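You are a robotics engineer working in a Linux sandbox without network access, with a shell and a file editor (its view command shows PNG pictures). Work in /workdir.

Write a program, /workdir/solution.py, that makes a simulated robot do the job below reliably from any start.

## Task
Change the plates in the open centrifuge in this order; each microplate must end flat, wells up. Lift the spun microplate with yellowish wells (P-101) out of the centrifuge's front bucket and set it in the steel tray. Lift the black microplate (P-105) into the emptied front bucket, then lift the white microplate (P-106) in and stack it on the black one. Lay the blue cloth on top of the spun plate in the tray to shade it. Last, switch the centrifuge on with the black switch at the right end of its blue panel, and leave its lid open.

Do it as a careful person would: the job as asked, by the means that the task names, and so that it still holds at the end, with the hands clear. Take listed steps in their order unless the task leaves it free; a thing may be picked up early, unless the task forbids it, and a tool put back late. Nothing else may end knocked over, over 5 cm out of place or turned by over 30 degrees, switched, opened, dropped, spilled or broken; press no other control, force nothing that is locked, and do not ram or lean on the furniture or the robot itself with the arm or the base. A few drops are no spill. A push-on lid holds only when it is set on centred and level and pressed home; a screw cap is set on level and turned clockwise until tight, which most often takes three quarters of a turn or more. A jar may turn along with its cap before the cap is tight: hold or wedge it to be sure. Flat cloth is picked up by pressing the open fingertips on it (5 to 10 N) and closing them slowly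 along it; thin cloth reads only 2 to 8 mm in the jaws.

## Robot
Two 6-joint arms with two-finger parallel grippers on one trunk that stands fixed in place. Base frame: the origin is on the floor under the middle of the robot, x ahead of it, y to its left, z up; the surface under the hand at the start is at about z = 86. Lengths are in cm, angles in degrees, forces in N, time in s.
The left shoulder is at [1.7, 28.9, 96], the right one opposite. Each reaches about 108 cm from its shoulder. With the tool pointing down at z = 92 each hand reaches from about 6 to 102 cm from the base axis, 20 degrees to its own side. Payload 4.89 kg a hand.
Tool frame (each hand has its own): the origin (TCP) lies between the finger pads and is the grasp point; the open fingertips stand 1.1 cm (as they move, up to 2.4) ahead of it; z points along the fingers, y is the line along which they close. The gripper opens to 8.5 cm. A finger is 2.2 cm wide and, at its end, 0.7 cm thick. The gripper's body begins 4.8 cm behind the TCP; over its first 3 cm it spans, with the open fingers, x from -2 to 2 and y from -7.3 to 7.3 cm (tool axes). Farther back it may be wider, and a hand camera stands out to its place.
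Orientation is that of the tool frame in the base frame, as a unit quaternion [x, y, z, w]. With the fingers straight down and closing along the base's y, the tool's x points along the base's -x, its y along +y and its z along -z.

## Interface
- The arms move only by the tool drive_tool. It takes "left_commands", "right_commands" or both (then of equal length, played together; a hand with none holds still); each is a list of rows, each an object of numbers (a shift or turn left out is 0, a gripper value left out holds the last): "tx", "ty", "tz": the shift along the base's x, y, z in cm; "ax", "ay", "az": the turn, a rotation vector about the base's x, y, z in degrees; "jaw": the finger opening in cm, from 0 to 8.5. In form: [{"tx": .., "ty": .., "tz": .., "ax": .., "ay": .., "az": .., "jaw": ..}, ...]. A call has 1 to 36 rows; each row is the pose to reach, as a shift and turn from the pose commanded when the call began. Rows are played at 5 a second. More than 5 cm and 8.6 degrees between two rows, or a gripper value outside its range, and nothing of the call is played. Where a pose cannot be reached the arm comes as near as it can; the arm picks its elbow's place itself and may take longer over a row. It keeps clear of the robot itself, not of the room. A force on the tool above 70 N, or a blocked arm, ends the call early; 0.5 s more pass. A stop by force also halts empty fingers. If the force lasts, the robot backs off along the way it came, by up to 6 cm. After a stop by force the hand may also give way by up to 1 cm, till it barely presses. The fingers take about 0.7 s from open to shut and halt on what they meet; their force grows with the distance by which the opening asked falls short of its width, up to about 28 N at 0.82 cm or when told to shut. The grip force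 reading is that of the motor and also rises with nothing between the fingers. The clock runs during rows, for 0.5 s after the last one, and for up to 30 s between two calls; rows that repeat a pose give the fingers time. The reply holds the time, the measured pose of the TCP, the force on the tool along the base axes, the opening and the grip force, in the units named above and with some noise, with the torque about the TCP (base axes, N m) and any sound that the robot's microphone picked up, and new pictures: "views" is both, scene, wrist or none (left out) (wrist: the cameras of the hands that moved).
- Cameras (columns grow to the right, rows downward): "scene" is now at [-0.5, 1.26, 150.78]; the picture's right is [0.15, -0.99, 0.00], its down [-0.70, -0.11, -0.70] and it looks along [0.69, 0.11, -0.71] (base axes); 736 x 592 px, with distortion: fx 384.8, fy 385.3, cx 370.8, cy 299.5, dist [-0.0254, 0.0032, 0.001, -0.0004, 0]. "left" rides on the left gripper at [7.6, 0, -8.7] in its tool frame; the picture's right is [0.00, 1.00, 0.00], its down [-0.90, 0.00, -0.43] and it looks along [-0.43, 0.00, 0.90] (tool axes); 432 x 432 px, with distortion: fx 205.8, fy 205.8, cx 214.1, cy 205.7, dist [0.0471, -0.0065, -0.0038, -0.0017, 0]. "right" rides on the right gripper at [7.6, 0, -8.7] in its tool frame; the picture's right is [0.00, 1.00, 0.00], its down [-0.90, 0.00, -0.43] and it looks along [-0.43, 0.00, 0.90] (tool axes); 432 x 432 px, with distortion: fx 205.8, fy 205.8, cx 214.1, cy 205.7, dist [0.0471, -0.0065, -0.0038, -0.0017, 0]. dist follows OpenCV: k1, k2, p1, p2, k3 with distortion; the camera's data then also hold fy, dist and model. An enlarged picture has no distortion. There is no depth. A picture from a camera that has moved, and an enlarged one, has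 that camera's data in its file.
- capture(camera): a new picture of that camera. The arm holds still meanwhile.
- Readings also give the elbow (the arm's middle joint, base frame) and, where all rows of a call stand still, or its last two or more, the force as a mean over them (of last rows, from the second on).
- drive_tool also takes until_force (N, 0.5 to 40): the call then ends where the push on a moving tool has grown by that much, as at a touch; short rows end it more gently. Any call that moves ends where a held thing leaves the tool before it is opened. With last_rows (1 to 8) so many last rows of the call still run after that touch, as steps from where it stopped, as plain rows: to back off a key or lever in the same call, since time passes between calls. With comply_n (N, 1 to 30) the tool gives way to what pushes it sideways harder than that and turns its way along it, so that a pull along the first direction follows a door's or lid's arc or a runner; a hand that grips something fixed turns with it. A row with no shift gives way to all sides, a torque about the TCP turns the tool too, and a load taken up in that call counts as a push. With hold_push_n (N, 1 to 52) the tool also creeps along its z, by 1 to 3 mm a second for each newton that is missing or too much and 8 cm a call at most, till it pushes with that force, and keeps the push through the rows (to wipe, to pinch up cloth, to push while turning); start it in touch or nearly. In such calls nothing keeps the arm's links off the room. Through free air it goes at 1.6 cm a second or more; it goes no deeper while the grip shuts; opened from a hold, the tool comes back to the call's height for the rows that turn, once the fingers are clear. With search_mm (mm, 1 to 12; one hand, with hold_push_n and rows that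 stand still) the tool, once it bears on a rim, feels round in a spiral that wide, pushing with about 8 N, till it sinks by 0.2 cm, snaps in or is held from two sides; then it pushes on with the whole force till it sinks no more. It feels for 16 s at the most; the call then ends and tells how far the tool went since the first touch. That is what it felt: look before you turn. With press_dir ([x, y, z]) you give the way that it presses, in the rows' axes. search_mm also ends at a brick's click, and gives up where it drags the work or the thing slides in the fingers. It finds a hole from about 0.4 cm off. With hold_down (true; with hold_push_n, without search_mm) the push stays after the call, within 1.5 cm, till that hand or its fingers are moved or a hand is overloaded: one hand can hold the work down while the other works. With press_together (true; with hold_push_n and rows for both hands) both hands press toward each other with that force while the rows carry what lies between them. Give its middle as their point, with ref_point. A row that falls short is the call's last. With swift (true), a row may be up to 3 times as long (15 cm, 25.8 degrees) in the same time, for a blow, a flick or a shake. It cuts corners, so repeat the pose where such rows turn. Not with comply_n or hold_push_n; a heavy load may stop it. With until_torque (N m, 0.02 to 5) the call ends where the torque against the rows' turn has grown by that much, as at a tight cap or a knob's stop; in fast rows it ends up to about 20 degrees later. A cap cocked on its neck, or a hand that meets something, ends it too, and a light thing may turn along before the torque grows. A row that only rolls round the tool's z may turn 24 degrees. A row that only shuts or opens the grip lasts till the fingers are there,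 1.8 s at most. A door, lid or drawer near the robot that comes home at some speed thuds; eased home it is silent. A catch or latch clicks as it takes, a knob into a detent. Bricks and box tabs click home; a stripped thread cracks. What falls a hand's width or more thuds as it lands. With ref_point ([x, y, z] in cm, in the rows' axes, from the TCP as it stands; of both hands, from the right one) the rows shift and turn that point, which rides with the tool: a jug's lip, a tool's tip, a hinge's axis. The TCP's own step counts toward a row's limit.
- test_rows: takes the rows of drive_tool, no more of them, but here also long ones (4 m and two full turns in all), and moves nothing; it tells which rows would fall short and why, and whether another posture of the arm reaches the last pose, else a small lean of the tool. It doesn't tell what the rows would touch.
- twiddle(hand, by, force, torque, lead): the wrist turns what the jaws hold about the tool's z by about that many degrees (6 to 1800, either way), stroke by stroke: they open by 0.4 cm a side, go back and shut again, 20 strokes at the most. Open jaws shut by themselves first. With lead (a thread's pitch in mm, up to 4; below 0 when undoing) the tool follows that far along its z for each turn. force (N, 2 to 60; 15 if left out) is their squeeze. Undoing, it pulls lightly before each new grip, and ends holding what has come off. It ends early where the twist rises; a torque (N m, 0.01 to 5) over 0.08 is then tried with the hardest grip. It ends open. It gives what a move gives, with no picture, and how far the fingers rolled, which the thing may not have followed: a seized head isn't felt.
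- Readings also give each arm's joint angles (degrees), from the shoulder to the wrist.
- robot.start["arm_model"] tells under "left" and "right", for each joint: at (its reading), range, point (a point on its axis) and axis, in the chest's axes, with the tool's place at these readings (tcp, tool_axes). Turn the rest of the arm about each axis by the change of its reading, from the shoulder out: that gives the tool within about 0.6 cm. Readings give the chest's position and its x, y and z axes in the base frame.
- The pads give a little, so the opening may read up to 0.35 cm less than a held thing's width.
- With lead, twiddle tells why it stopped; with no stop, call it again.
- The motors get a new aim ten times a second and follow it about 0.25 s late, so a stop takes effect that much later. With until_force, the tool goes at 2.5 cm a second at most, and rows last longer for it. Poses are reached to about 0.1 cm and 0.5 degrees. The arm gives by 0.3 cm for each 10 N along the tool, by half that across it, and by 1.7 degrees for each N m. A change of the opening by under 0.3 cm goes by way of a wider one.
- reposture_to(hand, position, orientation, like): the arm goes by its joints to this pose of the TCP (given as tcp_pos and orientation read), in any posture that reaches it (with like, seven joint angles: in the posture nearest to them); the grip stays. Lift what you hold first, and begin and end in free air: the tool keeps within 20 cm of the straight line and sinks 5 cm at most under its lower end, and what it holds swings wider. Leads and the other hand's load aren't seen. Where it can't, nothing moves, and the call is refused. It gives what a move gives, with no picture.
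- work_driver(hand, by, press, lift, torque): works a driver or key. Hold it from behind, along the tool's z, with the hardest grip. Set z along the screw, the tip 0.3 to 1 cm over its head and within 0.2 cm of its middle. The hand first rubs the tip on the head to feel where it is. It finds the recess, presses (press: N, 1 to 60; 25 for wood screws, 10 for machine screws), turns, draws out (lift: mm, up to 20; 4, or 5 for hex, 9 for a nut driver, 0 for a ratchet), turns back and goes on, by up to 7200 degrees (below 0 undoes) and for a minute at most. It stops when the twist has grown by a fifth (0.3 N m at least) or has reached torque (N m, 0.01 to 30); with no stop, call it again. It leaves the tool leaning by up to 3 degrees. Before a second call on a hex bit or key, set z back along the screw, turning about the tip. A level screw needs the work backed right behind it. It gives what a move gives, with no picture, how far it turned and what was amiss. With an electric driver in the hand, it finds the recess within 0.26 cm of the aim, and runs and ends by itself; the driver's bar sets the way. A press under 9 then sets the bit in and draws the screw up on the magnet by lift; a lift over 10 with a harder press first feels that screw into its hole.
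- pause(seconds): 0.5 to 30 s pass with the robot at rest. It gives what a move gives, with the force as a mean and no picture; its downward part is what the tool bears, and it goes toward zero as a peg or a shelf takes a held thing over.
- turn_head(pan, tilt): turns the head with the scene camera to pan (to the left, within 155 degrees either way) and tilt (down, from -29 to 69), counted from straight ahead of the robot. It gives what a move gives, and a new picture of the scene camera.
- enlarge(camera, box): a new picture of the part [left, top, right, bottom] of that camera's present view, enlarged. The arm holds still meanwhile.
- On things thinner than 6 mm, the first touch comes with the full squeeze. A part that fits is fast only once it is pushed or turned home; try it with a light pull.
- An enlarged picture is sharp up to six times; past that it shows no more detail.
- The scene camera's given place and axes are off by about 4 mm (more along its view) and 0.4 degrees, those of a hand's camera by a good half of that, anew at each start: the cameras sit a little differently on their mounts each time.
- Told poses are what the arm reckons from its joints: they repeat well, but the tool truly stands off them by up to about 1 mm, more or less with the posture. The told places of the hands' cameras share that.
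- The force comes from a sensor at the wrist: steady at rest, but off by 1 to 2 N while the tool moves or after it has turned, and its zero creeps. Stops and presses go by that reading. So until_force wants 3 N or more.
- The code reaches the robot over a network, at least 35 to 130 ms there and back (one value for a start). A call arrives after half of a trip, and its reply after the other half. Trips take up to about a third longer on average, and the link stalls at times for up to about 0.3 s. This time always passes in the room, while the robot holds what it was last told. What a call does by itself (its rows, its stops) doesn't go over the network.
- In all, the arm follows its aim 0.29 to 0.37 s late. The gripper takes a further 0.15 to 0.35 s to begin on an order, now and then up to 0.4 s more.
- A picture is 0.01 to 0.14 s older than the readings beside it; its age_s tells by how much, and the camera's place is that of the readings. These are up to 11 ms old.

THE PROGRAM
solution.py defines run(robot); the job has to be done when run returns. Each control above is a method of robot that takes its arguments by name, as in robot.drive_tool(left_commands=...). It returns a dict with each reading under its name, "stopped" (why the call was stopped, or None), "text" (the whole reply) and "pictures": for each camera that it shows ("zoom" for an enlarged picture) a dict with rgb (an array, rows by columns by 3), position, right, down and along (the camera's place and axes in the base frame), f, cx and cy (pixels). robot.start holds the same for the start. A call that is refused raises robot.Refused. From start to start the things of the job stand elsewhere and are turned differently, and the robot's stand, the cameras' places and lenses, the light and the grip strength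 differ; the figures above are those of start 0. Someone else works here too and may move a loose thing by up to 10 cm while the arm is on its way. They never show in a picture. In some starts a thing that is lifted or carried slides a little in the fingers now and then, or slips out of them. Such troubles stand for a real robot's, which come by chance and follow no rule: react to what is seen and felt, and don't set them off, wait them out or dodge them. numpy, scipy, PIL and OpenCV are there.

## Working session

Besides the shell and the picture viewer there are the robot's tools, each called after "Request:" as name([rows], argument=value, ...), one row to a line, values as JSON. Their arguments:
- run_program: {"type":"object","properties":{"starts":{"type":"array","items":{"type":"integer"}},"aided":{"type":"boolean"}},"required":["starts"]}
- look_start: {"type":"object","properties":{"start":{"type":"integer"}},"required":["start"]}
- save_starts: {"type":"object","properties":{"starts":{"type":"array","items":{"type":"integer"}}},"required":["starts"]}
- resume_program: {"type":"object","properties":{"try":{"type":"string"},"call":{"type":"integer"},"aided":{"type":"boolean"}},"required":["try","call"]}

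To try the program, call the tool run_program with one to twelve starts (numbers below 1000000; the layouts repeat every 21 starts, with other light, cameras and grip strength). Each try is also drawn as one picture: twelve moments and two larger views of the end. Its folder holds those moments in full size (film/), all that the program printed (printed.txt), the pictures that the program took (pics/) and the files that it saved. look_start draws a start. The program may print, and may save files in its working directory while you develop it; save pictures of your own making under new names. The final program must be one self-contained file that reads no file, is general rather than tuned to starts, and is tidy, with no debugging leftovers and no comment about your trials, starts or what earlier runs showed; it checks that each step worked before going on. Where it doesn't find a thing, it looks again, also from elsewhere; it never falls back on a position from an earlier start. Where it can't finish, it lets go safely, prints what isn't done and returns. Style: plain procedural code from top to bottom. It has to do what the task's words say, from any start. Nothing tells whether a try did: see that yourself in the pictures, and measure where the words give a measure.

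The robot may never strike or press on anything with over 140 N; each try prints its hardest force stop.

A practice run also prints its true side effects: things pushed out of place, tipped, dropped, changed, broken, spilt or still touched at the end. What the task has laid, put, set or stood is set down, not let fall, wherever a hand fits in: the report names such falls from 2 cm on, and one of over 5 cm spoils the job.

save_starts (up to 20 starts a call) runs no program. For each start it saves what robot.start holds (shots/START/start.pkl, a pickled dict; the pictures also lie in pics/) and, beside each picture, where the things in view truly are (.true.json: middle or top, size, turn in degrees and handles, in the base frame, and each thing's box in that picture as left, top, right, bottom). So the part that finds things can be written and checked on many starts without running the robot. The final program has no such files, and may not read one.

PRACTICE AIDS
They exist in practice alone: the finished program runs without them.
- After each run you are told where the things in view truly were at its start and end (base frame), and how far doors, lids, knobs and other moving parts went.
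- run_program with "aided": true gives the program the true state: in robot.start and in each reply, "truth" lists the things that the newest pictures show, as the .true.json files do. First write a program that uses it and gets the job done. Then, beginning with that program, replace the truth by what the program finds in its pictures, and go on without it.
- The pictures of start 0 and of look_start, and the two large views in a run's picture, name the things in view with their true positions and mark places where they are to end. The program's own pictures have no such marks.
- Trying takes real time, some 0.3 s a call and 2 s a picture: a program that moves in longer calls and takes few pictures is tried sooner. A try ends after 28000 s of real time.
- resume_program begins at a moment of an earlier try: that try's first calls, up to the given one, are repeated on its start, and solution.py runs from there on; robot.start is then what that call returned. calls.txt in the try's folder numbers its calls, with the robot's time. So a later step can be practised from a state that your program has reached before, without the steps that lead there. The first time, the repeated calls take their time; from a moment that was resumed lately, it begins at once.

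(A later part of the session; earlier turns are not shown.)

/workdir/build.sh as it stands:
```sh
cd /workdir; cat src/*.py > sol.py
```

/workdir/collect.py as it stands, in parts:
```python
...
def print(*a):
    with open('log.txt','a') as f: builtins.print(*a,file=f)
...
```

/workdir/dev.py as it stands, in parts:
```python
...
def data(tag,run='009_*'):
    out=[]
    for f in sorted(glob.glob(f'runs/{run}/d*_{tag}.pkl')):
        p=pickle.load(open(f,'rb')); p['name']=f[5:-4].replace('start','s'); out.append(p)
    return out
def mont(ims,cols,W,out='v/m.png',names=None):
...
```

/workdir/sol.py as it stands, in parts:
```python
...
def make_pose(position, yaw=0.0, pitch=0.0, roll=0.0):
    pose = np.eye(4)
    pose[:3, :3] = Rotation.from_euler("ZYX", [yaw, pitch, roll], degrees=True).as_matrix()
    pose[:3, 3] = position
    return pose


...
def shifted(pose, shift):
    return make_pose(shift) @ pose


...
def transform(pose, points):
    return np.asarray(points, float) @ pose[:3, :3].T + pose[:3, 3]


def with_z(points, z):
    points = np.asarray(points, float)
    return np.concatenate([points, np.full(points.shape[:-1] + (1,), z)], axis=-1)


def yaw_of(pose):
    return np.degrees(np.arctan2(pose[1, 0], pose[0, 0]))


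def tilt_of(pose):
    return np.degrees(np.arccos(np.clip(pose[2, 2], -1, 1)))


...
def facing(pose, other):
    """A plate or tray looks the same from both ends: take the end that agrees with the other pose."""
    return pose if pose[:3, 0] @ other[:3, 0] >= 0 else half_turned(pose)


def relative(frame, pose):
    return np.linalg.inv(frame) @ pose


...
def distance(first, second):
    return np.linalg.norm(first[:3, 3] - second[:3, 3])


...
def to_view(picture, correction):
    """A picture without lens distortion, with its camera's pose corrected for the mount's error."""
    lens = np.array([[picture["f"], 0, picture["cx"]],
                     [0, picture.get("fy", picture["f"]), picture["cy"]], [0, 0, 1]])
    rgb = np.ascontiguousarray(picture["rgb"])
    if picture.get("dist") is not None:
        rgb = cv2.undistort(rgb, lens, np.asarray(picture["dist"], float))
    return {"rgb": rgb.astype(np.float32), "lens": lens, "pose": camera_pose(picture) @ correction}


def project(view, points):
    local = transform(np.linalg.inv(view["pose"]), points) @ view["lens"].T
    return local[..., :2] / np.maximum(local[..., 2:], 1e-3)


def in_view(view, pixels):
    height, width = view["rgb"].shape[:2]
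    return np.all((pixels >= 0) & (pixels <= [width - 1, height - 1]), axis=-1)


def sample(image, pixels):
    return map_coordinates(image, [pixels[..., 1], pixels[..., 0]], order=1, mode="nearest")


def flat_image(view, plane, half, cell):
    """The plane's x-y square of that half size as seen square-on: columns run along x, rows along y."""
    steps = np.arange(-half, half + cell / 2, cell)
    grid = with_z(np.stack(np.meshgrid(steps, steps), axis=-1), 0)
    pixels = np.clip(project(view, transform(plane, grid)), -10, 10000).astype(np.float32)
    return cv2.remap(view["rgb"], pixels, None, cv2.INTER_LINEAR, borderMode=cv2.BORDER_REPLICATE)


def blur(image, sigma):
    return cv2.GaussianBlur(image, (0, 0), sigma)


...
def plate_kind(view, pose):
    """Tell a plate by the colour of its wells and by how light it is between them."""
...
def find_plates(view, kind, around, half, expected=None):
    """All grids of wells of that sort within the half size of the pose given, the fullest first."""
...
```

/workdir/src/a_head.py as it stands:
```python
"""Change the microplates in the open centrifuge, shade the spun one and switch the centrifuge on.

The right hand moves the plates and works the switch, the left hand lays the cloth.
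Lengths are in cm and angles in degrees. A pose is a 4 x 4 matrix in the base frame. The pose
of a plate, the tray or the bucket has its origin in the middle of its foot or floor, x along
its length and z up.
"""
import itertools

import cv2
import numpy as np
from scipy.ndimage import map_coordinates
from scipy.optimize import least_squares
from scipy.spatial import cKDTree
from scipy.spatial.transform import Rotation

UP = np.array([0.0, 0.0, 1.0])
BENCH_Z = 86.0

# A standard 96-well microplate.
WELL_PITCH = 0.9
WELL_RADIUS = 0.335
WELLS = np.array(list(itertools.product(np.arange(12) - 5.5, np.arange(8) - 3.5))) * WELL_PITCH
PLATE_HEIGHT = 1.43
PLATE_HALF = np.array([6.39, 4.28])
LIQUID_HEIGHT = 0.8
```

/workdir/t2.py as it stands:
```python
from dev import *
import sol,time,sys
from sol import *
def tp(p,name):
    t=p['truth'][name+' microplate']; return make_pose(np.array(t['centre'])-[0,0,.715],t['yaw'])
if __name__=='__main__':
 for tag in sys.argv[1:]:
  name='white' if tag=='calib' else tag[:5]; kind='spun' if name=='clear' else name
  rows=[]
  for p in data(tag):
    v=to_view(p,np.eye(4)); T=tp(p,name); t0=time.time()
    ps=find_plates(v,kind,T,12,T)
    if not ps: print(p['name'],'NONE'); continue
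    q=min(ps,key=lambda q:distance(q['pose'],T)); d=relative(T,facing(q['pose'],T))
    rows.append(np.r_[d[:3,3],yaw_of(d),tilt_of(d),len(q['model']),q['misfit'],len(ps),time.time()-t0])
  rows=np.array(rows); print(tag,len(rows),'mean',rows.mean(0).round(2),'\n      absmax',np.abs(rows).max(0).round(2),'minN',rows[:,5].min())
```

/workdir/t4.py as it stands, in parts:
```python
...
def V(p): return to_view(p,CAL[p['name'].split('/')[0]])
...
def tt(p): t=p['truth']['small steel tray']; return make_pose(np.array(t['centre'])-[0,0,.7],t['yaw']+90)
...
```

View /workdir/v/m.png

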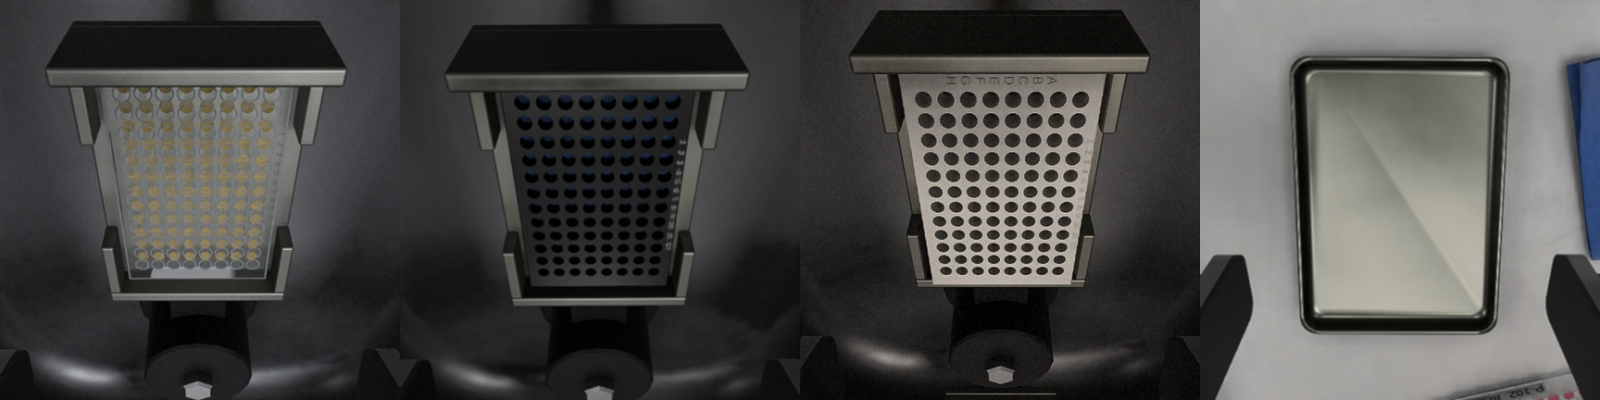

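```bash
cd /workdir; cat >> src/a_head.py <<'E'
# The bucket's inside, and the top faces of its walls as (x from, x to, y from, y to, height).
BUCKET_HALF = np.array([6.6, 4.5])
BUCKET_WALL = 4.4
BUCKET_TOPS = [(-7.23, -6.66, -5.09, 5.09, BUCKET_WALL), (6.6, 7.23, -5.09, 5.09, 2.0),
               (-5.4, -3.08, 4.56, 5.09, 2.0), (-5.4, -3.08, -5.09, -4.56, 2.0),
               (3.06, 6.6, 4.56, 5.09, 2.0), (3.06, 6.6, -5.09, -4.56, 2.0)]

# The tray: the inside of its rim, and the heights of rim and floor over the bench.
TRAY_HALF = np.array([7.22, 5.24])
TRAY_RIM = 1.4
TRAY_FLOOR = 0.4

E
cat > src/d_edges.py <<'E'

# ---------------------------------------------------------------- finding the bucket and the tray

def outline(faces):
    """Points along the edges of level rectangles, each with the direction into its rectangle."""
    points, inward = [], []
    for x0, x1, y0, y1, z in faces:
        corners = np.array([[x0, y0, z], [x1, y0, z], [x1, y1, z], [x0, y1, z]])
        for start, end in zip(corners, np.roll(corners, -1, axis=0)):
            length = np.linalg.norm(end - start)
            for share in np.linspace(0, 1, int(length / 0.35) + 4)[1:-1]:
                points.append(start + (0.04 + 0.92 * share) * (end - start))
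                inward.append(np.cross(UP, end - start) / length)
    return np.array(points), np.array(inward)


def fit_edges(view, points, to_light, pose, spans):
    """The level pose, within the spans of x, y, z and yaw, at which the edges match best, and the
    match from 0 to 1. The picture has to grow lighter across each point in its direction."""
    logs = np.log(view["rgb"].mean(axis=2) + 8)
    pixels_per_cm = view["lens"][0, 0] / distance(view["pose"], pose)
    spans = np.array(spans, float)
    free = spans > 0
    best = [(0.0, pose)]
    for width in (0.3, 0.16, 0.09, 0.05, 0.025):
        image = blur(logs, max(0.5, 0.5 * width * pixels_per_cm))
        sides = np.stack([points + max(width, 0.045) * to_light, points - max(width, 0.045) * to_light])
        steps = width * np.array([0.8, 0.8, 1.5, 7.0])
        x, y, z, yaws = [np.arange(-count, count + 1) * step for count, step in zip(np.ceil(spans / steps), steps)]
        shifts = np.stack(np.meshgrid(x, y, z), axis=-1).reshape(-1, 3)
        tried = []
        for (_, start), yaw in itertools.product(best, yaws):
            turned = start @ make_pose([0, 0, 0], yaw)
            pixels = project(view, transform(turned, sides) + shifts[:, None, None])
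            values = sample(image, pixels)
            scores = np.mean(np.tanh((values[:, 0] - values[:, 1]) / 0.4) * in_view(view, pixels[:, 0]), axis=1)
            tried.append((scores.max(), shifted(turned, shifts[scores.argmax()])))
        best = sorted(tried, key=lambda entry: -entry[0])[:2 if width > 0.2 else 1]
        spans = steps * free
    return best[0][1], best[0][0]


def fit_bucket(view, guess, spans):
    return fit_edges(view, *outline(BUCKET_TOPS), guess, spans)


def fit_tray(view, guess, spans):
    points, inward = outline([(-TRAY_HALF[0], TRAY_HALF[0], -TRAY_HALF[1], TRAY_HALF[1], TRAY_RIM)])
    return fit_edges(view, points, -inward, guess, spans)


def spot_tray(view, around, half):
    """The rough pose of the tray, whose walls show as a thin dark frame on the light bench."""
    cell = 0.2
    plane = around @ make_pose(0.6 * TRAY_RIM * UP)
    grey = blur(flat_image(view, plane, half, cell).mean(axis=2), 0.8)
    closed = cv2.morphologyEx(grey, cv2.MORPH_CLOSE, cv2.getStructuringElement(cv2.MORPH_ELLIPSE, (13, 13)))
    thin_dark = np.minimum((closed - grey) / (closed + 0.25 * np.percentile(grey, 75)) / 0.35, 1)
    steps = np.arange(-10, 10.1, cell)
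    grid = with_z(np.stack(np.meshgrid(steps, steps), axis=-1), 0)
    best_score, best_pose = 0.0, None
    for yaw in range(-90, 90, 3):
        local = transform(make_pose([0, 0, 0], -yaw), grid)[..., :2]
        outside = np.abs(local) - (TRAY_HALF - 0.1)
        scores = []
        for axis, sign in itertools.product((0, 1), (-1, 1)):
            side = (sign * local[..., axis] > 0) & (outside[..., 1 - axis] < -0.5)
            wall = side & (np.abs(outside[..., axis]) < 0.3)
            bench = side & (np.abs(outside[..., axis] - 1.4) < 0.45)
            scores.append(cv2.filter2D(thin_dark, -1, wall / wall.sum() - bench / bench.sum()))
        score = (np.min(scores, axis=0) + np.mean(scores, axis=0)) / 2
        if score.max() > best_score:
            row, col = np.unravel_index(score.argmax(), score.shape)
            best_score, best_pose = score.max(), around @ make_pose([col * cell - half, row * cell - half, 0], yaw)
    return best_pose, best_score

E
sh build.sh; cat > t5.py <<'E'
from t4 import *
rng=np.random.default_rng(0)
def ev(tag,tf,fit,spans,amp):
    rows=[]
    for p in data(tag):
        if tag=='clear_high' and p['truth']['clear microplate']['centre'][0]<90: continue
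        v=V(p) if 'scene' not in tag else to_view(p,np.eye(4)); T=tf(p)
        for k in range(2):
            e=rng.uniform(-1,1,4)*amp; t0=time.time(); P,s=fit(v,T@make_pose(e[:3],e[3]),spans); d=relative(T,P)
            rows.append(np.r_[d[:3,3]*(np.sign(T[0,0]+1e-3)),yaw_of(d),s,time.time()-t0])
    rows=np.array(rows); print(tag,'mean',rows.mean(0).round(2),'absmax',np.abs(rows).max(0).round(2),'min score',rows[:,4].min().round(2))
for tag in ('clear_high','black_placed','white_placed'): ev(tag,tb,fit_bucket,(2,2,.8,4),[1.5,1.5,.5,3])
for tag in ('tray','clear_over','clear_placed','tray_scene','tray_scene_over'): ev(tag,tt,fit_tray,(1.4,1.4,0,4),[1,1,0,3])
print('wrong place scores',[round(fit_tray(V(p),tt(p)@make_pose([*rng.choice([-4,4,0],1),4,0],10),(1.4,1.4,0,4))[1],2) for p in data('clear_over')])
for tag in ('overview','bench'):
  rows=[]
  for p in data(tag):
    t0=time.time(); P,s=spot_tray(to_view(p,np.eye(4)),make_pose([45,-10,86]),35); T=tt(p); rows.append(np.r_[P[:2,3]-T[:2,3],yaw_of(relative(T,facing(P,T))),s,time.time()-t0])
  rows=np.array(rows); print(tag,'mean',rows.mean(0).round(2),'absmax',np.abs(rows).max(0).round(2),'min score',rows[:,3].min().round(2))
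for p in data('bench')[::2]:
    v=to_view(p,np.eye(4)); t0=time.time(); ps=find_plates(v,'white',make_pose([45,-20,86]),40)
    for q in ps: print(p['name'][4:8],q['pose'][:3,3].round(1),round(tilt_of(q['pose'])),len(q['model']),[np.round(a,2) for a in plate_kind(v,q['pose'])],round(time.time()-t0,2))
mont([p['rgb'] for p in data('centrifuge')[:2]+data('bench')[:2]+data('switch')[::2]],4,380)
E
python3 t5.py | sed 's/np.float32//g; s/np.float64//g; s/array//g'
```

```text
clear_high mean [-0.04 -0.03 -0.   -0.03  0.85  0.45] absmax [0.17 0.13 0.16 0.2  0.89 0.55] min score 0.81
black_placed mean [-0.04 -0.02 -0.04 -0.06  0.89  0.44] absmax [0.16 0.1  0.14 0.27 0.93 0.48] min score 0.84
white_placed mean [ 0.21 -0.1  -0.33 -0.05  0.71  0.45] absmax [1.34 0.57 1.75 0.33 0.92 0.48] min score 0.4
tray mean [-0.03 -0.03  0.   -0.03  0.99  0.04] absmax [0.13 0.11 0.   0.35 1.   0.04] min score 0.98
clear_over mean [-0.38  0.27  0.   -0.22  0.33  0.04] absmax [0.97 1.27 0.   1.38 0.45 0.04] min score 0.13
clear_placed mean [-0.06 -0.03  0.   -0.    0.96  0.04] absmax [0.17 0.13 0.   0.5  0.99 0.04] min score 0.91
tray_scene mean [ 0.11 -0.14  0.    0.05  0.79  0.05] absmax [0.59 0.6  0.   0.63 0.98 0.05] min score 0.52
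tray_scene_over mean [-1.06  0.08  0.    0.59  0.28  0.05] absmax [1.57 1.63 0.   4.04 0.56 0.05] min score 0.16
wrong place scores [(0.06), (0.05), (0.12), (0.04), (0.06), (0.02), (0.08), (0.04)]
overview mean [ 0.01 -0.06  0.    0.66  1.03] absmax [0.5  0.6  2.   0.86 1.04] min score 0.5
bench mean [-0.11 -0.11 -0.37  0.7   1.04] absmax [0.5  0.6  1.   0.86 1.04] min score 0.54
s2/d [ 56.5 -40.1  85.6] 0 96 [([1.16, 1.14, 1.14], dtype=float32), (41.54), (179.08), (173.0)] 0.25
s2/d [ 47.8 -24.8  85.6] 0 96 [([-0.14, -0.14, -0.11], dtype=float32), (1.48), (38.52), (173.0)] 0.26
s2/d [59.3 -0.6 84.9] 0 95 [([-0.06, -0.16, -0.13], dtype=float32), (78.61), (126.77), (173.0)] 0.26
s3/d [ 54.1 -43.4  86.8] 0 96 [([0.41, 0.41, 0.41], dtype=float32), (42.47), (180.9), (172.0)] 0.18
s3/d [ 46.2 -17.4  86.7] 0 96 [([0.4 , 0.42, 0.42], dtype=float32), (0.29), (54.07), (172.0)] 0.19
s3/d [57.4  4.  86.1] 0 96 [([-0.05, -0.15, -0.13], dtype=float32), (76.35), (126.46), (172.0)] 0.2
s42/ [ 57.2 -33.   85.7] 0 96 [([1.15, 1.14, 1.17], dtype=float32), (41.76), (174.77), (169.0)] 0.21
s42/ [ 50.5 -15.2  85.7] 0 96 [([-0.14, -0.15, -0.13], dtype=float32), (1.27), (45.29), (169.0)] 0.22
s42/ [60.3  9.2 84.9] 0 96 [([-0.08, -0.19, -0.17], dtype=float32), (74.91), (124.39), (169.0)] 0.22
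s6/d [ 45.4 -18.3  86.3] 0 96 [([0.86, 0.89, 0.89], dtype=float32), (1.48), (50.93), (170.0)] 0.19
s6/d [ 54.5 -42.5  86.4] 0 96 [([1.15, 1.18, 1.23], dtype=float32), (37.18), (174.15), (170.0)] 0.2
s6/d [58.2  3.5 85.4] 0 96 [([-0.07, -0.16, -0.14], dtype=float32), (70.24), (125.47), (170.0)] 0.21
```

View /workdir/v/m.png

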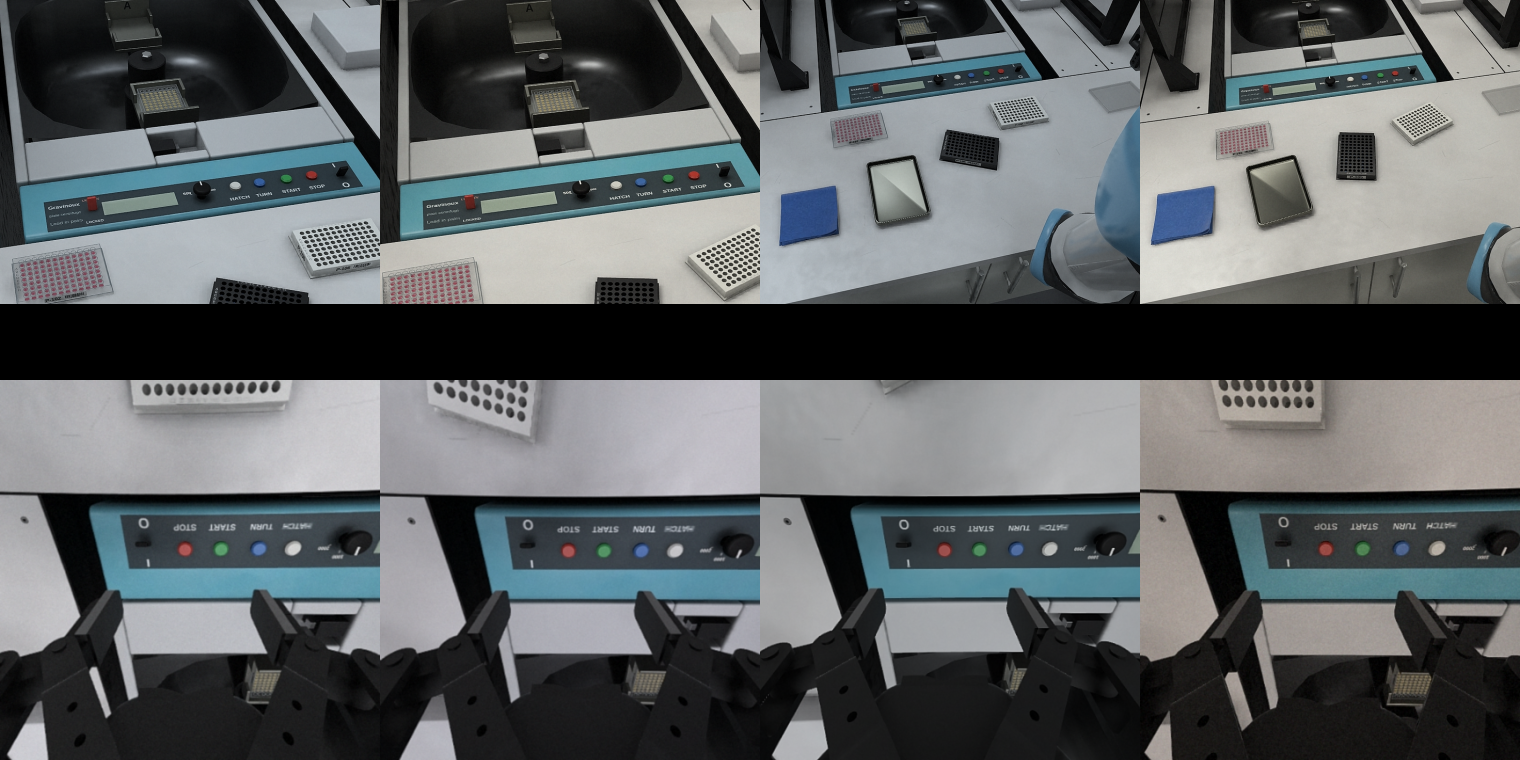

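```bash
cd /workdir && ls && cat build.sh && cat src/a_head.py src/b_geom.py
```

```text
build.sh
cal.pkl
collect.py
dev.py
lib0.py
mont.py
pics
runs
shots
sol.py
solution.py
src
start0
t1.py
t2.py
t3.py
t4.py
t5.py
tab.py
v
cd /workdir; cat src/*.py > sol.py
"""Change the microplates in the open centrifuge, shade the spun one and switch the centrifuge on.

The right hand moves the plates and works the switch, the left hand lays the cloth.
Lengths are in cm and angles in degrees. A pose is a 4 x 4 matrix in the base frame. The pose
of a plate, the tray or the bucket has its origin in the middle of its foot or floor, x along
its length and z up.
"""
import itertools

import cv2
import numpy as np
from scipy.ndimage import map_coordinates
from scipy.optimize import least_squares
from scipy.spatial import cKDTree
from scipy.spatial.transform import Rotation

UP = np.array([0.0, 0.0, 1.0])
BENCH_Z = 86.0

# A standard 96-well microplate.
WELL_PITCH = 0.9
WELL_RADIUS = 0.335
WELLS = np.array(list(itertools.product(np.arange(12) - 5.5, np.arange(8) - 3.5))) * WELL_PITCH
PLATE_HEIGHT = 1.43
PLATE_HALF = np.array([6.39, 4.28])
LIQUID_HEIGHT = 0.8

# The bucket's inside, and the top faces of its walls as (x from, x to, y from, y to, height).
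BUCKET_HALF = np.array([6.6, 4.5])
BUCKET_WALL = 4.4
BUCKET_TOPS = [(-7.23, -6.66, -5.09, 5.09, BUCKET_WALL), (6.6, 7.23, -5.09, 5.09, 2.0),
               (-5.4, -3.08, 4.56, 5.09, 2.0), (-5.4, -3.08, -5.09, -4.56, 2.0),
               (3.06, 6.6, 4.56, 5.09, 2.0), (3.06, 6.6, -5.09, -4.56, 2.0)]

# The tray: the inside of its rim, and the heights of rim and floor over the bench.
TRAY_HALF = np.array([7.22, 5.24])
TRAY_RIM = 1.4
TRAY_FLOOR = 0.4


# ---------------------------------------------------------------- geometry

def make_pose(position, yaw=0.0, pitch=0.0, roll=0.0):
    pose = np.eye(4)
    pose[:3, :3] = Rotation.from_euler("ZYX", [yaw, pitch, roll], degrees=True).as_matrix()
    pose[:3, 3] = position
    return pose


def small_pose(values):
    """The pose for a shift and a rotation vector, given as six numbers."""
    pose = np.eye(4)
    pose[:3, :3] = Rotation.from_rotvec(values[3:], degrees=True).as_matrix()
    pose[:3, 3] = values[:3]
    return pose


def shifted(pose, shift):
    return make_pose(shift) @ pose


def at_height(pose, z):
    return shifted(pose, (z - pose[2, 3]) * UP)


def transform(pose, points):
    return np.asarray(points, float) @ pose[:3, :3].T + pose[:3, 3]


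def with_z(points, z):
    points = np.asarray(points, float)
    return np.concatenate([points, np.full(points.shape[:-1] + (1,), z)], axis=-1)


def yaw_of(pose):
    return np.degrees(np.arctan2(pose[1, 0], pose[0, 0]))


def tilt_of(pose):
    return np.degrees(np.arccos(np.clip(pose[2, 2], -1, 1)))


def half_turned(pose):
    return pose @ make_pose([0, 0, 0], 180)


def facing(pose, other):
    """A plate or tray looks the same from both ends: take the end that agrees with the other pose."""
    return pose if pose[:3, 0] @ other[:3, 0] >= 0 else half_turned(pose)


def relative(frame, pose):
    return np.linalg.inv(frame) @ pose


def turn_between(first, second):
    return Rotation.from_matrix(second[:3, :3] @ first[:3, :3].T).as_rotvec(degrees=True)


def distance(first, second):
    return np.linalg.norm(first[:3, 3] - second[:3, 3])


# ---------------------------------------------------------------- pictures

def camera_pose(picture):
    pose = np.eye(4)
    pose[:3] = np.column_stack([picture[key] for key in ("right", "down", "along", "position")])
    return pose


def to_view(picture, correction):
    """A picture without lens distortion, with its camera's pose corrected for the mount's error."""
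    lens = np.array([[picture["f"], 0, picture["cx"]],
                     [0, picture.get("fy", picture["f"]), picture["cy"]], [0, 0, 1]])
    rgb = np.ascontiguousarray(picture["rgb"])
    if picture.get("dist") is not None:
        rgb = cv2.undistort(rgb, lens, np.asarray(picture["dist"], float))
    return {"rgb": rgb.astype(np.float32), "lens": lens, "pose": camera_pose(picture) @ correction}


def project(view, points):
    local = transform(np.linalg.inv(view["pose"]), points) @ view["lens"].T
    return local[..., :2] / np.maximum(local[..., 2:], 1e-3)


def in_view(view, pixels):
    height, width = view["rgb"].shape[:2]
    return np.all((pixels >= 0) & (pixels <= [width - 1, height - 1]), axis=-1)


def sample(image, pixels):
    return map_coordinates(image, [pixels[..., 1], pixels[..., 0]], order=1, mode="nearest")


def flat_image(view, plane, half, cell):
    """The plane's x-y square of that half size as seen square-on: columns run along x, rows along y."""
    steps = np.arange(-half, half + cell / 2, cell)
    grid = with_z(np.stack(np.meshgrid(steps, steps), axis=-1), 0)
    pixels = np.clip(project(view, transform(plane, grid)), -10, 10000).astype(np.float32)
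    return cv2.remap(view["rgb"], pixels, None, cv2.INTER_LINEAR, borderMode=cv2.BORDER_REPLICATE)


def blur(image, sigma):
    return cv2.GaussianBlur(image, (0, 0), sigma)


def yellowness(rgb):
    logs = np.log(rgb + 25)
    return (logs[..., 0] + logs[..., 1]) / 2 - logs[..., 2]
```

```bash
cd /workdir && cat src/c_plate.py src/d_edges.py
```

```text
# ---------------------------------------------------------------- finding plates

def spot_map(image, kind, cell):
    """High at well-sized spots: yellow ones for the spun plate, dark ones for the others."""
    signal = yellowness(image) if kind == "spun" else -np.log(image[..., 0] + 4)
    spots = blur(signal, 0.17 / cell) - blur(signal, 0.36 / cell)
    return spots / np.sqrt(blur(spots ** 2, 0.7 / cell) + 0.004 ** 2)


def rim_map(image, cell):
    """High in the middle of well-sized circles, however faint their edges are."""
    red = blur(image[..., 0], 0.035 / cell)
    gx, gy = cv2.Sobel(red, -1, 1, 0), cv2.Sobel(red, -1, 0, 1)
    energy = gx ** 2 + gy ** 2
    energy += 0.5 * blur(energy, 0.3 / cell) + 1e-3
    steps = np.arange(-int(0.5 / cell), int(0.5 / cell) + 1) * cell
    x, y = np.meshgrid(steps, steps)
    ring = np.exp(-0.5 * ((np.hypot(x, y) - WELL_RADIUS) / 0.045) ** 2)
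    ring *= 3 / ring.sum()
    angle = 2 * np.arctan2(y, x)
    return (cv2.filter2D((gx ** 2 - gy ** 2) / energy, -1, ring * np.cos(angle))
            + cv2.filter2D(2 * gx * gy / energy, -1, ring * np.sin(angle)))


def find_peaks(strength, half, cell):
    """The places (in cm, between the cells) and heights of the clear maxima of a flat map."""
    size = int(0.5 / cell) | 1
    peaks = (strength == cv2.dilate(strength, np.ones((size, size)))) & (strength > 0.7)
    rows, cols = np.nonzero(peaks[1:-1, 1:-1])
    rows, cols = rows + 1, cols + 1
    heights = strength[rows, cols]
    places = []
    for index, before, after in ((cols, strength[rows, cols - 1], strength[rows, cols + 1]),
                                 (rows, strength[rows - 1, cols], strength[rows + 1, cols])):
        places.append(index + (after - before) / (2 * (2 * heights - before - after) + 1e-9))
    return np.column_stack(places) * cell - half, heights


def grow_lattice(points, tree, seed):
    """Whole-number grid places and indices of the points that form a regular grid around the seed."""
    steps = points[tree.query(points[seed], 7)[1][1:]] - points[seed]
    lengths = np.linalg.norm(steps, axis=1)
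    across = np.abs(steps @ steps[0]) < 0.5 * lengths * lengths[0]
    if not across.any() or lengths[0] < 0.55 or lengths[across][0] > 1.5:
        return None
    mapping = np.vstack([np.column_stack([steps[0], steps[across][0], points[seed]]), [0, 0, 1]])
    grid = np.stack(np.mgrid[-13:14, -13:14], axis=-1).astype(float)
    member = np.all(grid == 0, axis=-1)
    for _ in range(14):
        gaps, nearest = tree.query(cv2.perspectiveTransform(grid, mapping), distance_upper_bound=0.3)
        member = (cv2.dilate(member.astype(np.uint8), np.ones((3, 3))) > 0) & (gaps < 0.2)
        if member.sum() < 9:
            return None
        if member.sum() < 20:
            affine = np.linalg.lstsq(with_z(grid[member], 1), points[nearest[member]], rcond=None)[0]
            mapping = np.vstack([affine.T, [0, 0, 1]])
        else:
            mapping = cv2.findHomography(grid[member], points[nearest[member]])[0]
            if mapping is None:
                return None
    return grid[member], nearest[member]


def fit_pose(view, model, pixels, pose, free=range(6)):
    """The pose at which the model points fall on the pixels, and the typical misfit in cm."""
    free = list(free)
    scale = distance(view["pose"], pose) / view["lens"][0, 0]

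    def moved(values):
        change = np.zeros(6)
        change[free] = values
        return pose @ small_pose(change)

    def misfit(values):
        return ((project(view, transform(moved(values), model)) - pixels) * scale).ravel()

    result = least_squares(misfit, np.zeros(len(free)), loss="soft_l1", f_scale=0.04)
    return moved(result.x), np.median(np.linalg.norm(result.fun.reshape(-1, 2), axis=1))


def well_level(kind):
    return LIQUID_HEIGHT if kind == "spun" else PLATE_HEIGHT


def settle_on_wells(view, kind, plane, expected):
    """From a plane that lies on a grid of wells, the plate whose 12 x 8 wells match the picture best."""
    half, cell = 10.0, 0.06
    image = flat_image(view, plane, half, cell)
    strength = spot_map(image, kind, cell) if kind == "spun" else rim_map(image, cell)
    points, heights = find_peaks(strength, half, cell)
    if len(points) < 40:
        return None
    tree = cKDTree(points)
    choices = []
    for yaw, i, j in itertools.product((0, 90), range(-4, 5), range(-4, 5)):
        offset = make_pose([i * WELL_PITCH, j * WELL_PITCH, -well_level(kind)], yaw)
        gaps, nearest = tree.query(transform(offset, with_z(WELLS, 0))[:, :2])
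        score = np.sum(np.minimum(heights[nearest], 1.5) / 1.5 * np.exp(-(gaps / 0.2) ** 4))
        if expected is not None:
            score -= 3 * min(distance(plane @ offset, expected), 2.0)
        choices.append((score, offset, gaps < 0.2, nearest))
    _, offset, found, nearest = max(choices, key=lambda choice: choice[0])
    if found.sum() < 45:
        return None
    model = with_z(WELLS[found], well_level(kind))
    pixels = project(view, transform(plane, with_z(points[nearest[found]], 0)))
    pose, misfit = fit_pose(view, model, pixels, plane @ offset)
    return {"pose": pose, "model": model, "pixels": pixels, "misfit": misfit}


def plate_kind(view, pose):
    """Tell a plate by the colour of its wells and by how light it is between them."""
    def colours(places, level):
        pixels = project(view, transform(pose, with_z(places, level)))
        pixels = pixels[in_view(view, pixels)]
        return np.column_stack([sample(view["rgb"][..., channel], pixels) for channel in range(3)])

    between = WELLS[np.all(WELLS < WELLS.max(axis=0), axis=1)] + WELL_PITCH / 2
    liquid, beside = colours(WELLS, LIQUID_HEIGHT), colours(between, LIQUID_HEIGHT)
    wells, top = colours(WELLS, PLATE_HEIGHT), colours(between, PLATE_HEIGHT)
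    return np.median(np.log(liquid+25),0)-np.median(np.log(beside+25),0), np.median(wells), np.median(top), np.percentile(view["rgb"],90)


def find_plates(view, kind, around, half, expected=None):
    """All grids of wells of that sort within the half size of the pose given, the fullest first."""
    cell = 0.08 if half < 20 else 0.11
    plane = around @ make_pose(well_level(kind) * UP)
    points, heights = find_peaks(spot_map(flat_image(view, plane, half, cell), kind, cell), half, cell)
    if len(points) < 40:
        return []
    tree = cKDTree(points)
    neighbours = points[tree.query(points, 9)[1][:, 1:]] - points[:, None]
    mirrored = np.linalg.norm(neighbours[:, :, None] + neighbours[:, None], axis=-1).min(axis=2)
    disorder = np.sort(mirrored, axis=1)[:, :6].mean(axis=1)
    unused = disorder < 0.12
    plates = []
    for seed in np.argsort(disorder)[:400]:
        lattice = grow_lattice(points, tree, seed) if unused[seed] else None
        if lattice is None or len(lattice[1]) < 35:
            continue
        places, members = lattice
        unused[members] = False
        places = (places - np.floor(places.mean(axis=0)) - 0.5) * WELL_PITCH
        affine = np.linalg.lstsq(with_z(places, 1), points[members], rcond=None)[0]
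        places[:, 1] *= np.sign(np.linalg.det(affine[:2]))
        start = plane @ make_pose([*affine[2], 0], np.degrees(np.arctan2(affine[0, 1], affine[0, 0])))
        pixels = project(view, transform(plane, with_z(points[members], 0)))
        grid_plane, misfit = fit_pose(view, with_z(places, 0), pixels, start)
        if misfit < 0.15 and distance(grid_plane, start) < 12:
            plate = settle_on_wells(view, kind, grid_plane, expected)
            if plate is not None:
                plates.append(plate)
    return sorted(plates, key=lambda plate: -len(plate["model"]))


# ---------------------------------------------------------------- finding the bucket and the tray

def outline(faces):
    """Points along the edges of level rectangles, each with the direction into its rectangle."""
    points, inward = [], []
    for x0, x1, y0, y1, z in faces:
        corners = np.array([[x0, y0, z], [x1, y0, z], [x1, y1, z], [x0, y1, z]])
        for start, end in zip(corners, np.roll(corners, -1, axis=0)):
            length = np.linalg.norm(end - start)
            for share in np.linspace(0, 1, int(length / 0.35) + 4)[1:-1]:
                points.append(start + (0.04 + 0.92 * share) * (end - start))
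                inward.append(np.cross(UP, end - start) / length)
    return np.array(points), np.array(inward)


def fit_edges(view, points, to_light, pose, spans):
    """The level pose, within the spans of x, y, z and yaw, at which the edges match best, and the
    match from 0 to 1. The picture has to grow lighter across each point in its direction."""
    logs = np.log(view["rgb"].mean(axis=2) + 8)
    pixels_per_cm = view["lens"][0, 0] / distance(view["pose"], pose)
    spans = np.array(spans, float)
    free = spans > 0
    best = [(0.0, pose)]
    for width in (0.3, 0.16, 0.09, 0.05, 0.025):
        image = blur(logs, max(0.5, 0.5 * width * pixels_per_cm))
        sides = np.stack([points + max(width, 0.045) * to_light, points - max(width, 0.045) * to_light])
        steps = width * np.array([0.8, 0.8, 1.5, 7.0])
        x, y, z, yaws = [np.arange(-count, count + 1) * step for count, step in zip(np.ceil(spans / steps), steps)]
        shifts = np.stack(np.meshgrid(x, y, z), axis=-1).reshape(-1, 3)
        tried = []
        for (_, start), yaw in itertools.product(best, yaws):
            turned = start @ make_pose([0, 0, 0], yaw)
            pixels = project(view, transform(turned, sides) + shifts[:, None, None])
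            values = sample(image, pixels)
            scores = np.mean(np.tanh((values[:, 0] - values[:, 1]) / 0.4) * in_view(view, pixels[:, 0]), axis=1)
            tried.append((scores.max(), shifted(turned, shifts[scores.argmax()])))
        best = sorted(tried, key=lambda entry: -entry[0])[:2 if width > 0.2 else 1]
        spans = steps * free
    return best[0][1], best[0][0]


def fit_bucket(view, guess, spans):
    return fit_edges(view, *outline(BUCKET_TOPS), guess, spans)


def fit_tray(view, guess, spans):
    points, inward = outline([(-TRAY_HALF[0], TRAY_HALF[0], -TRAY_HALF[1], TRAY_HALF[1], TRAY_RIM)])
    return fit_edges(view, points, -inward, guess, spans)


def spot_tray(view, around, half):
    """The rough pose of the tray, whose walls show as a thin dark frame on the light bench."""
    cell = 0.2
    plane = around @ make_pose(0.6 * TRAY_RIM * UP)
    grey = blur(flat_image(view, plane, half, cell).mean(axis=2), 0.8)
    closed = cv2.morphologyEx(grey, cv2.MORPH_CLOSE, cv2.getStructuringElement(cv2.MORPH_ELLIPSE, (13, 13)))
    thin_dark = np.minimum((closed - grey) / (closed + 0.25 * np.percentile(grey, 75)) / 0.35, 1)
    steps = np.arange(-10, 10.1, cell)
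    grid = with_z(np.stack(np.meshgrid(steps, steps), axis=-1), 0)
    best_score, best_pose = 0.0, None
    for yaw in range(-90, 90, 3):
        local = transform(make_pose([0, 0, 0], -yaw), grid)[..., :2]
        outside = np.abs(local) - (TRAY_HALF - 0.1)
        scores = []
        for axis, sign in itertools.product((0, 1), (-1, 1)):
            side = (sign * local[..., axis] > 0) & (outside[..., 1 - axis] < -0.5)
            wall = side & (np.abs(outside[..., axis]) < 0.3)
            bench = side & (np.abs(outside[..., axis] - 1.4) < 0.45)
            scores.append(cv2.filter2D(thin_dark, -1, wall / wall.sum() - bench / bench.sum()))
        score = (np.min(scores, axis=0) + np.mean(scores, axis=0)) / 2
        if score.max() > best_score:
            row, col = np.unravel_index(score.argmax(), score.shape)
            best_score, best_pose = score.max(), around @ make_pose([col * cell - half, row * cell - half, 0], yaw)
    return best_pose, best_score
```

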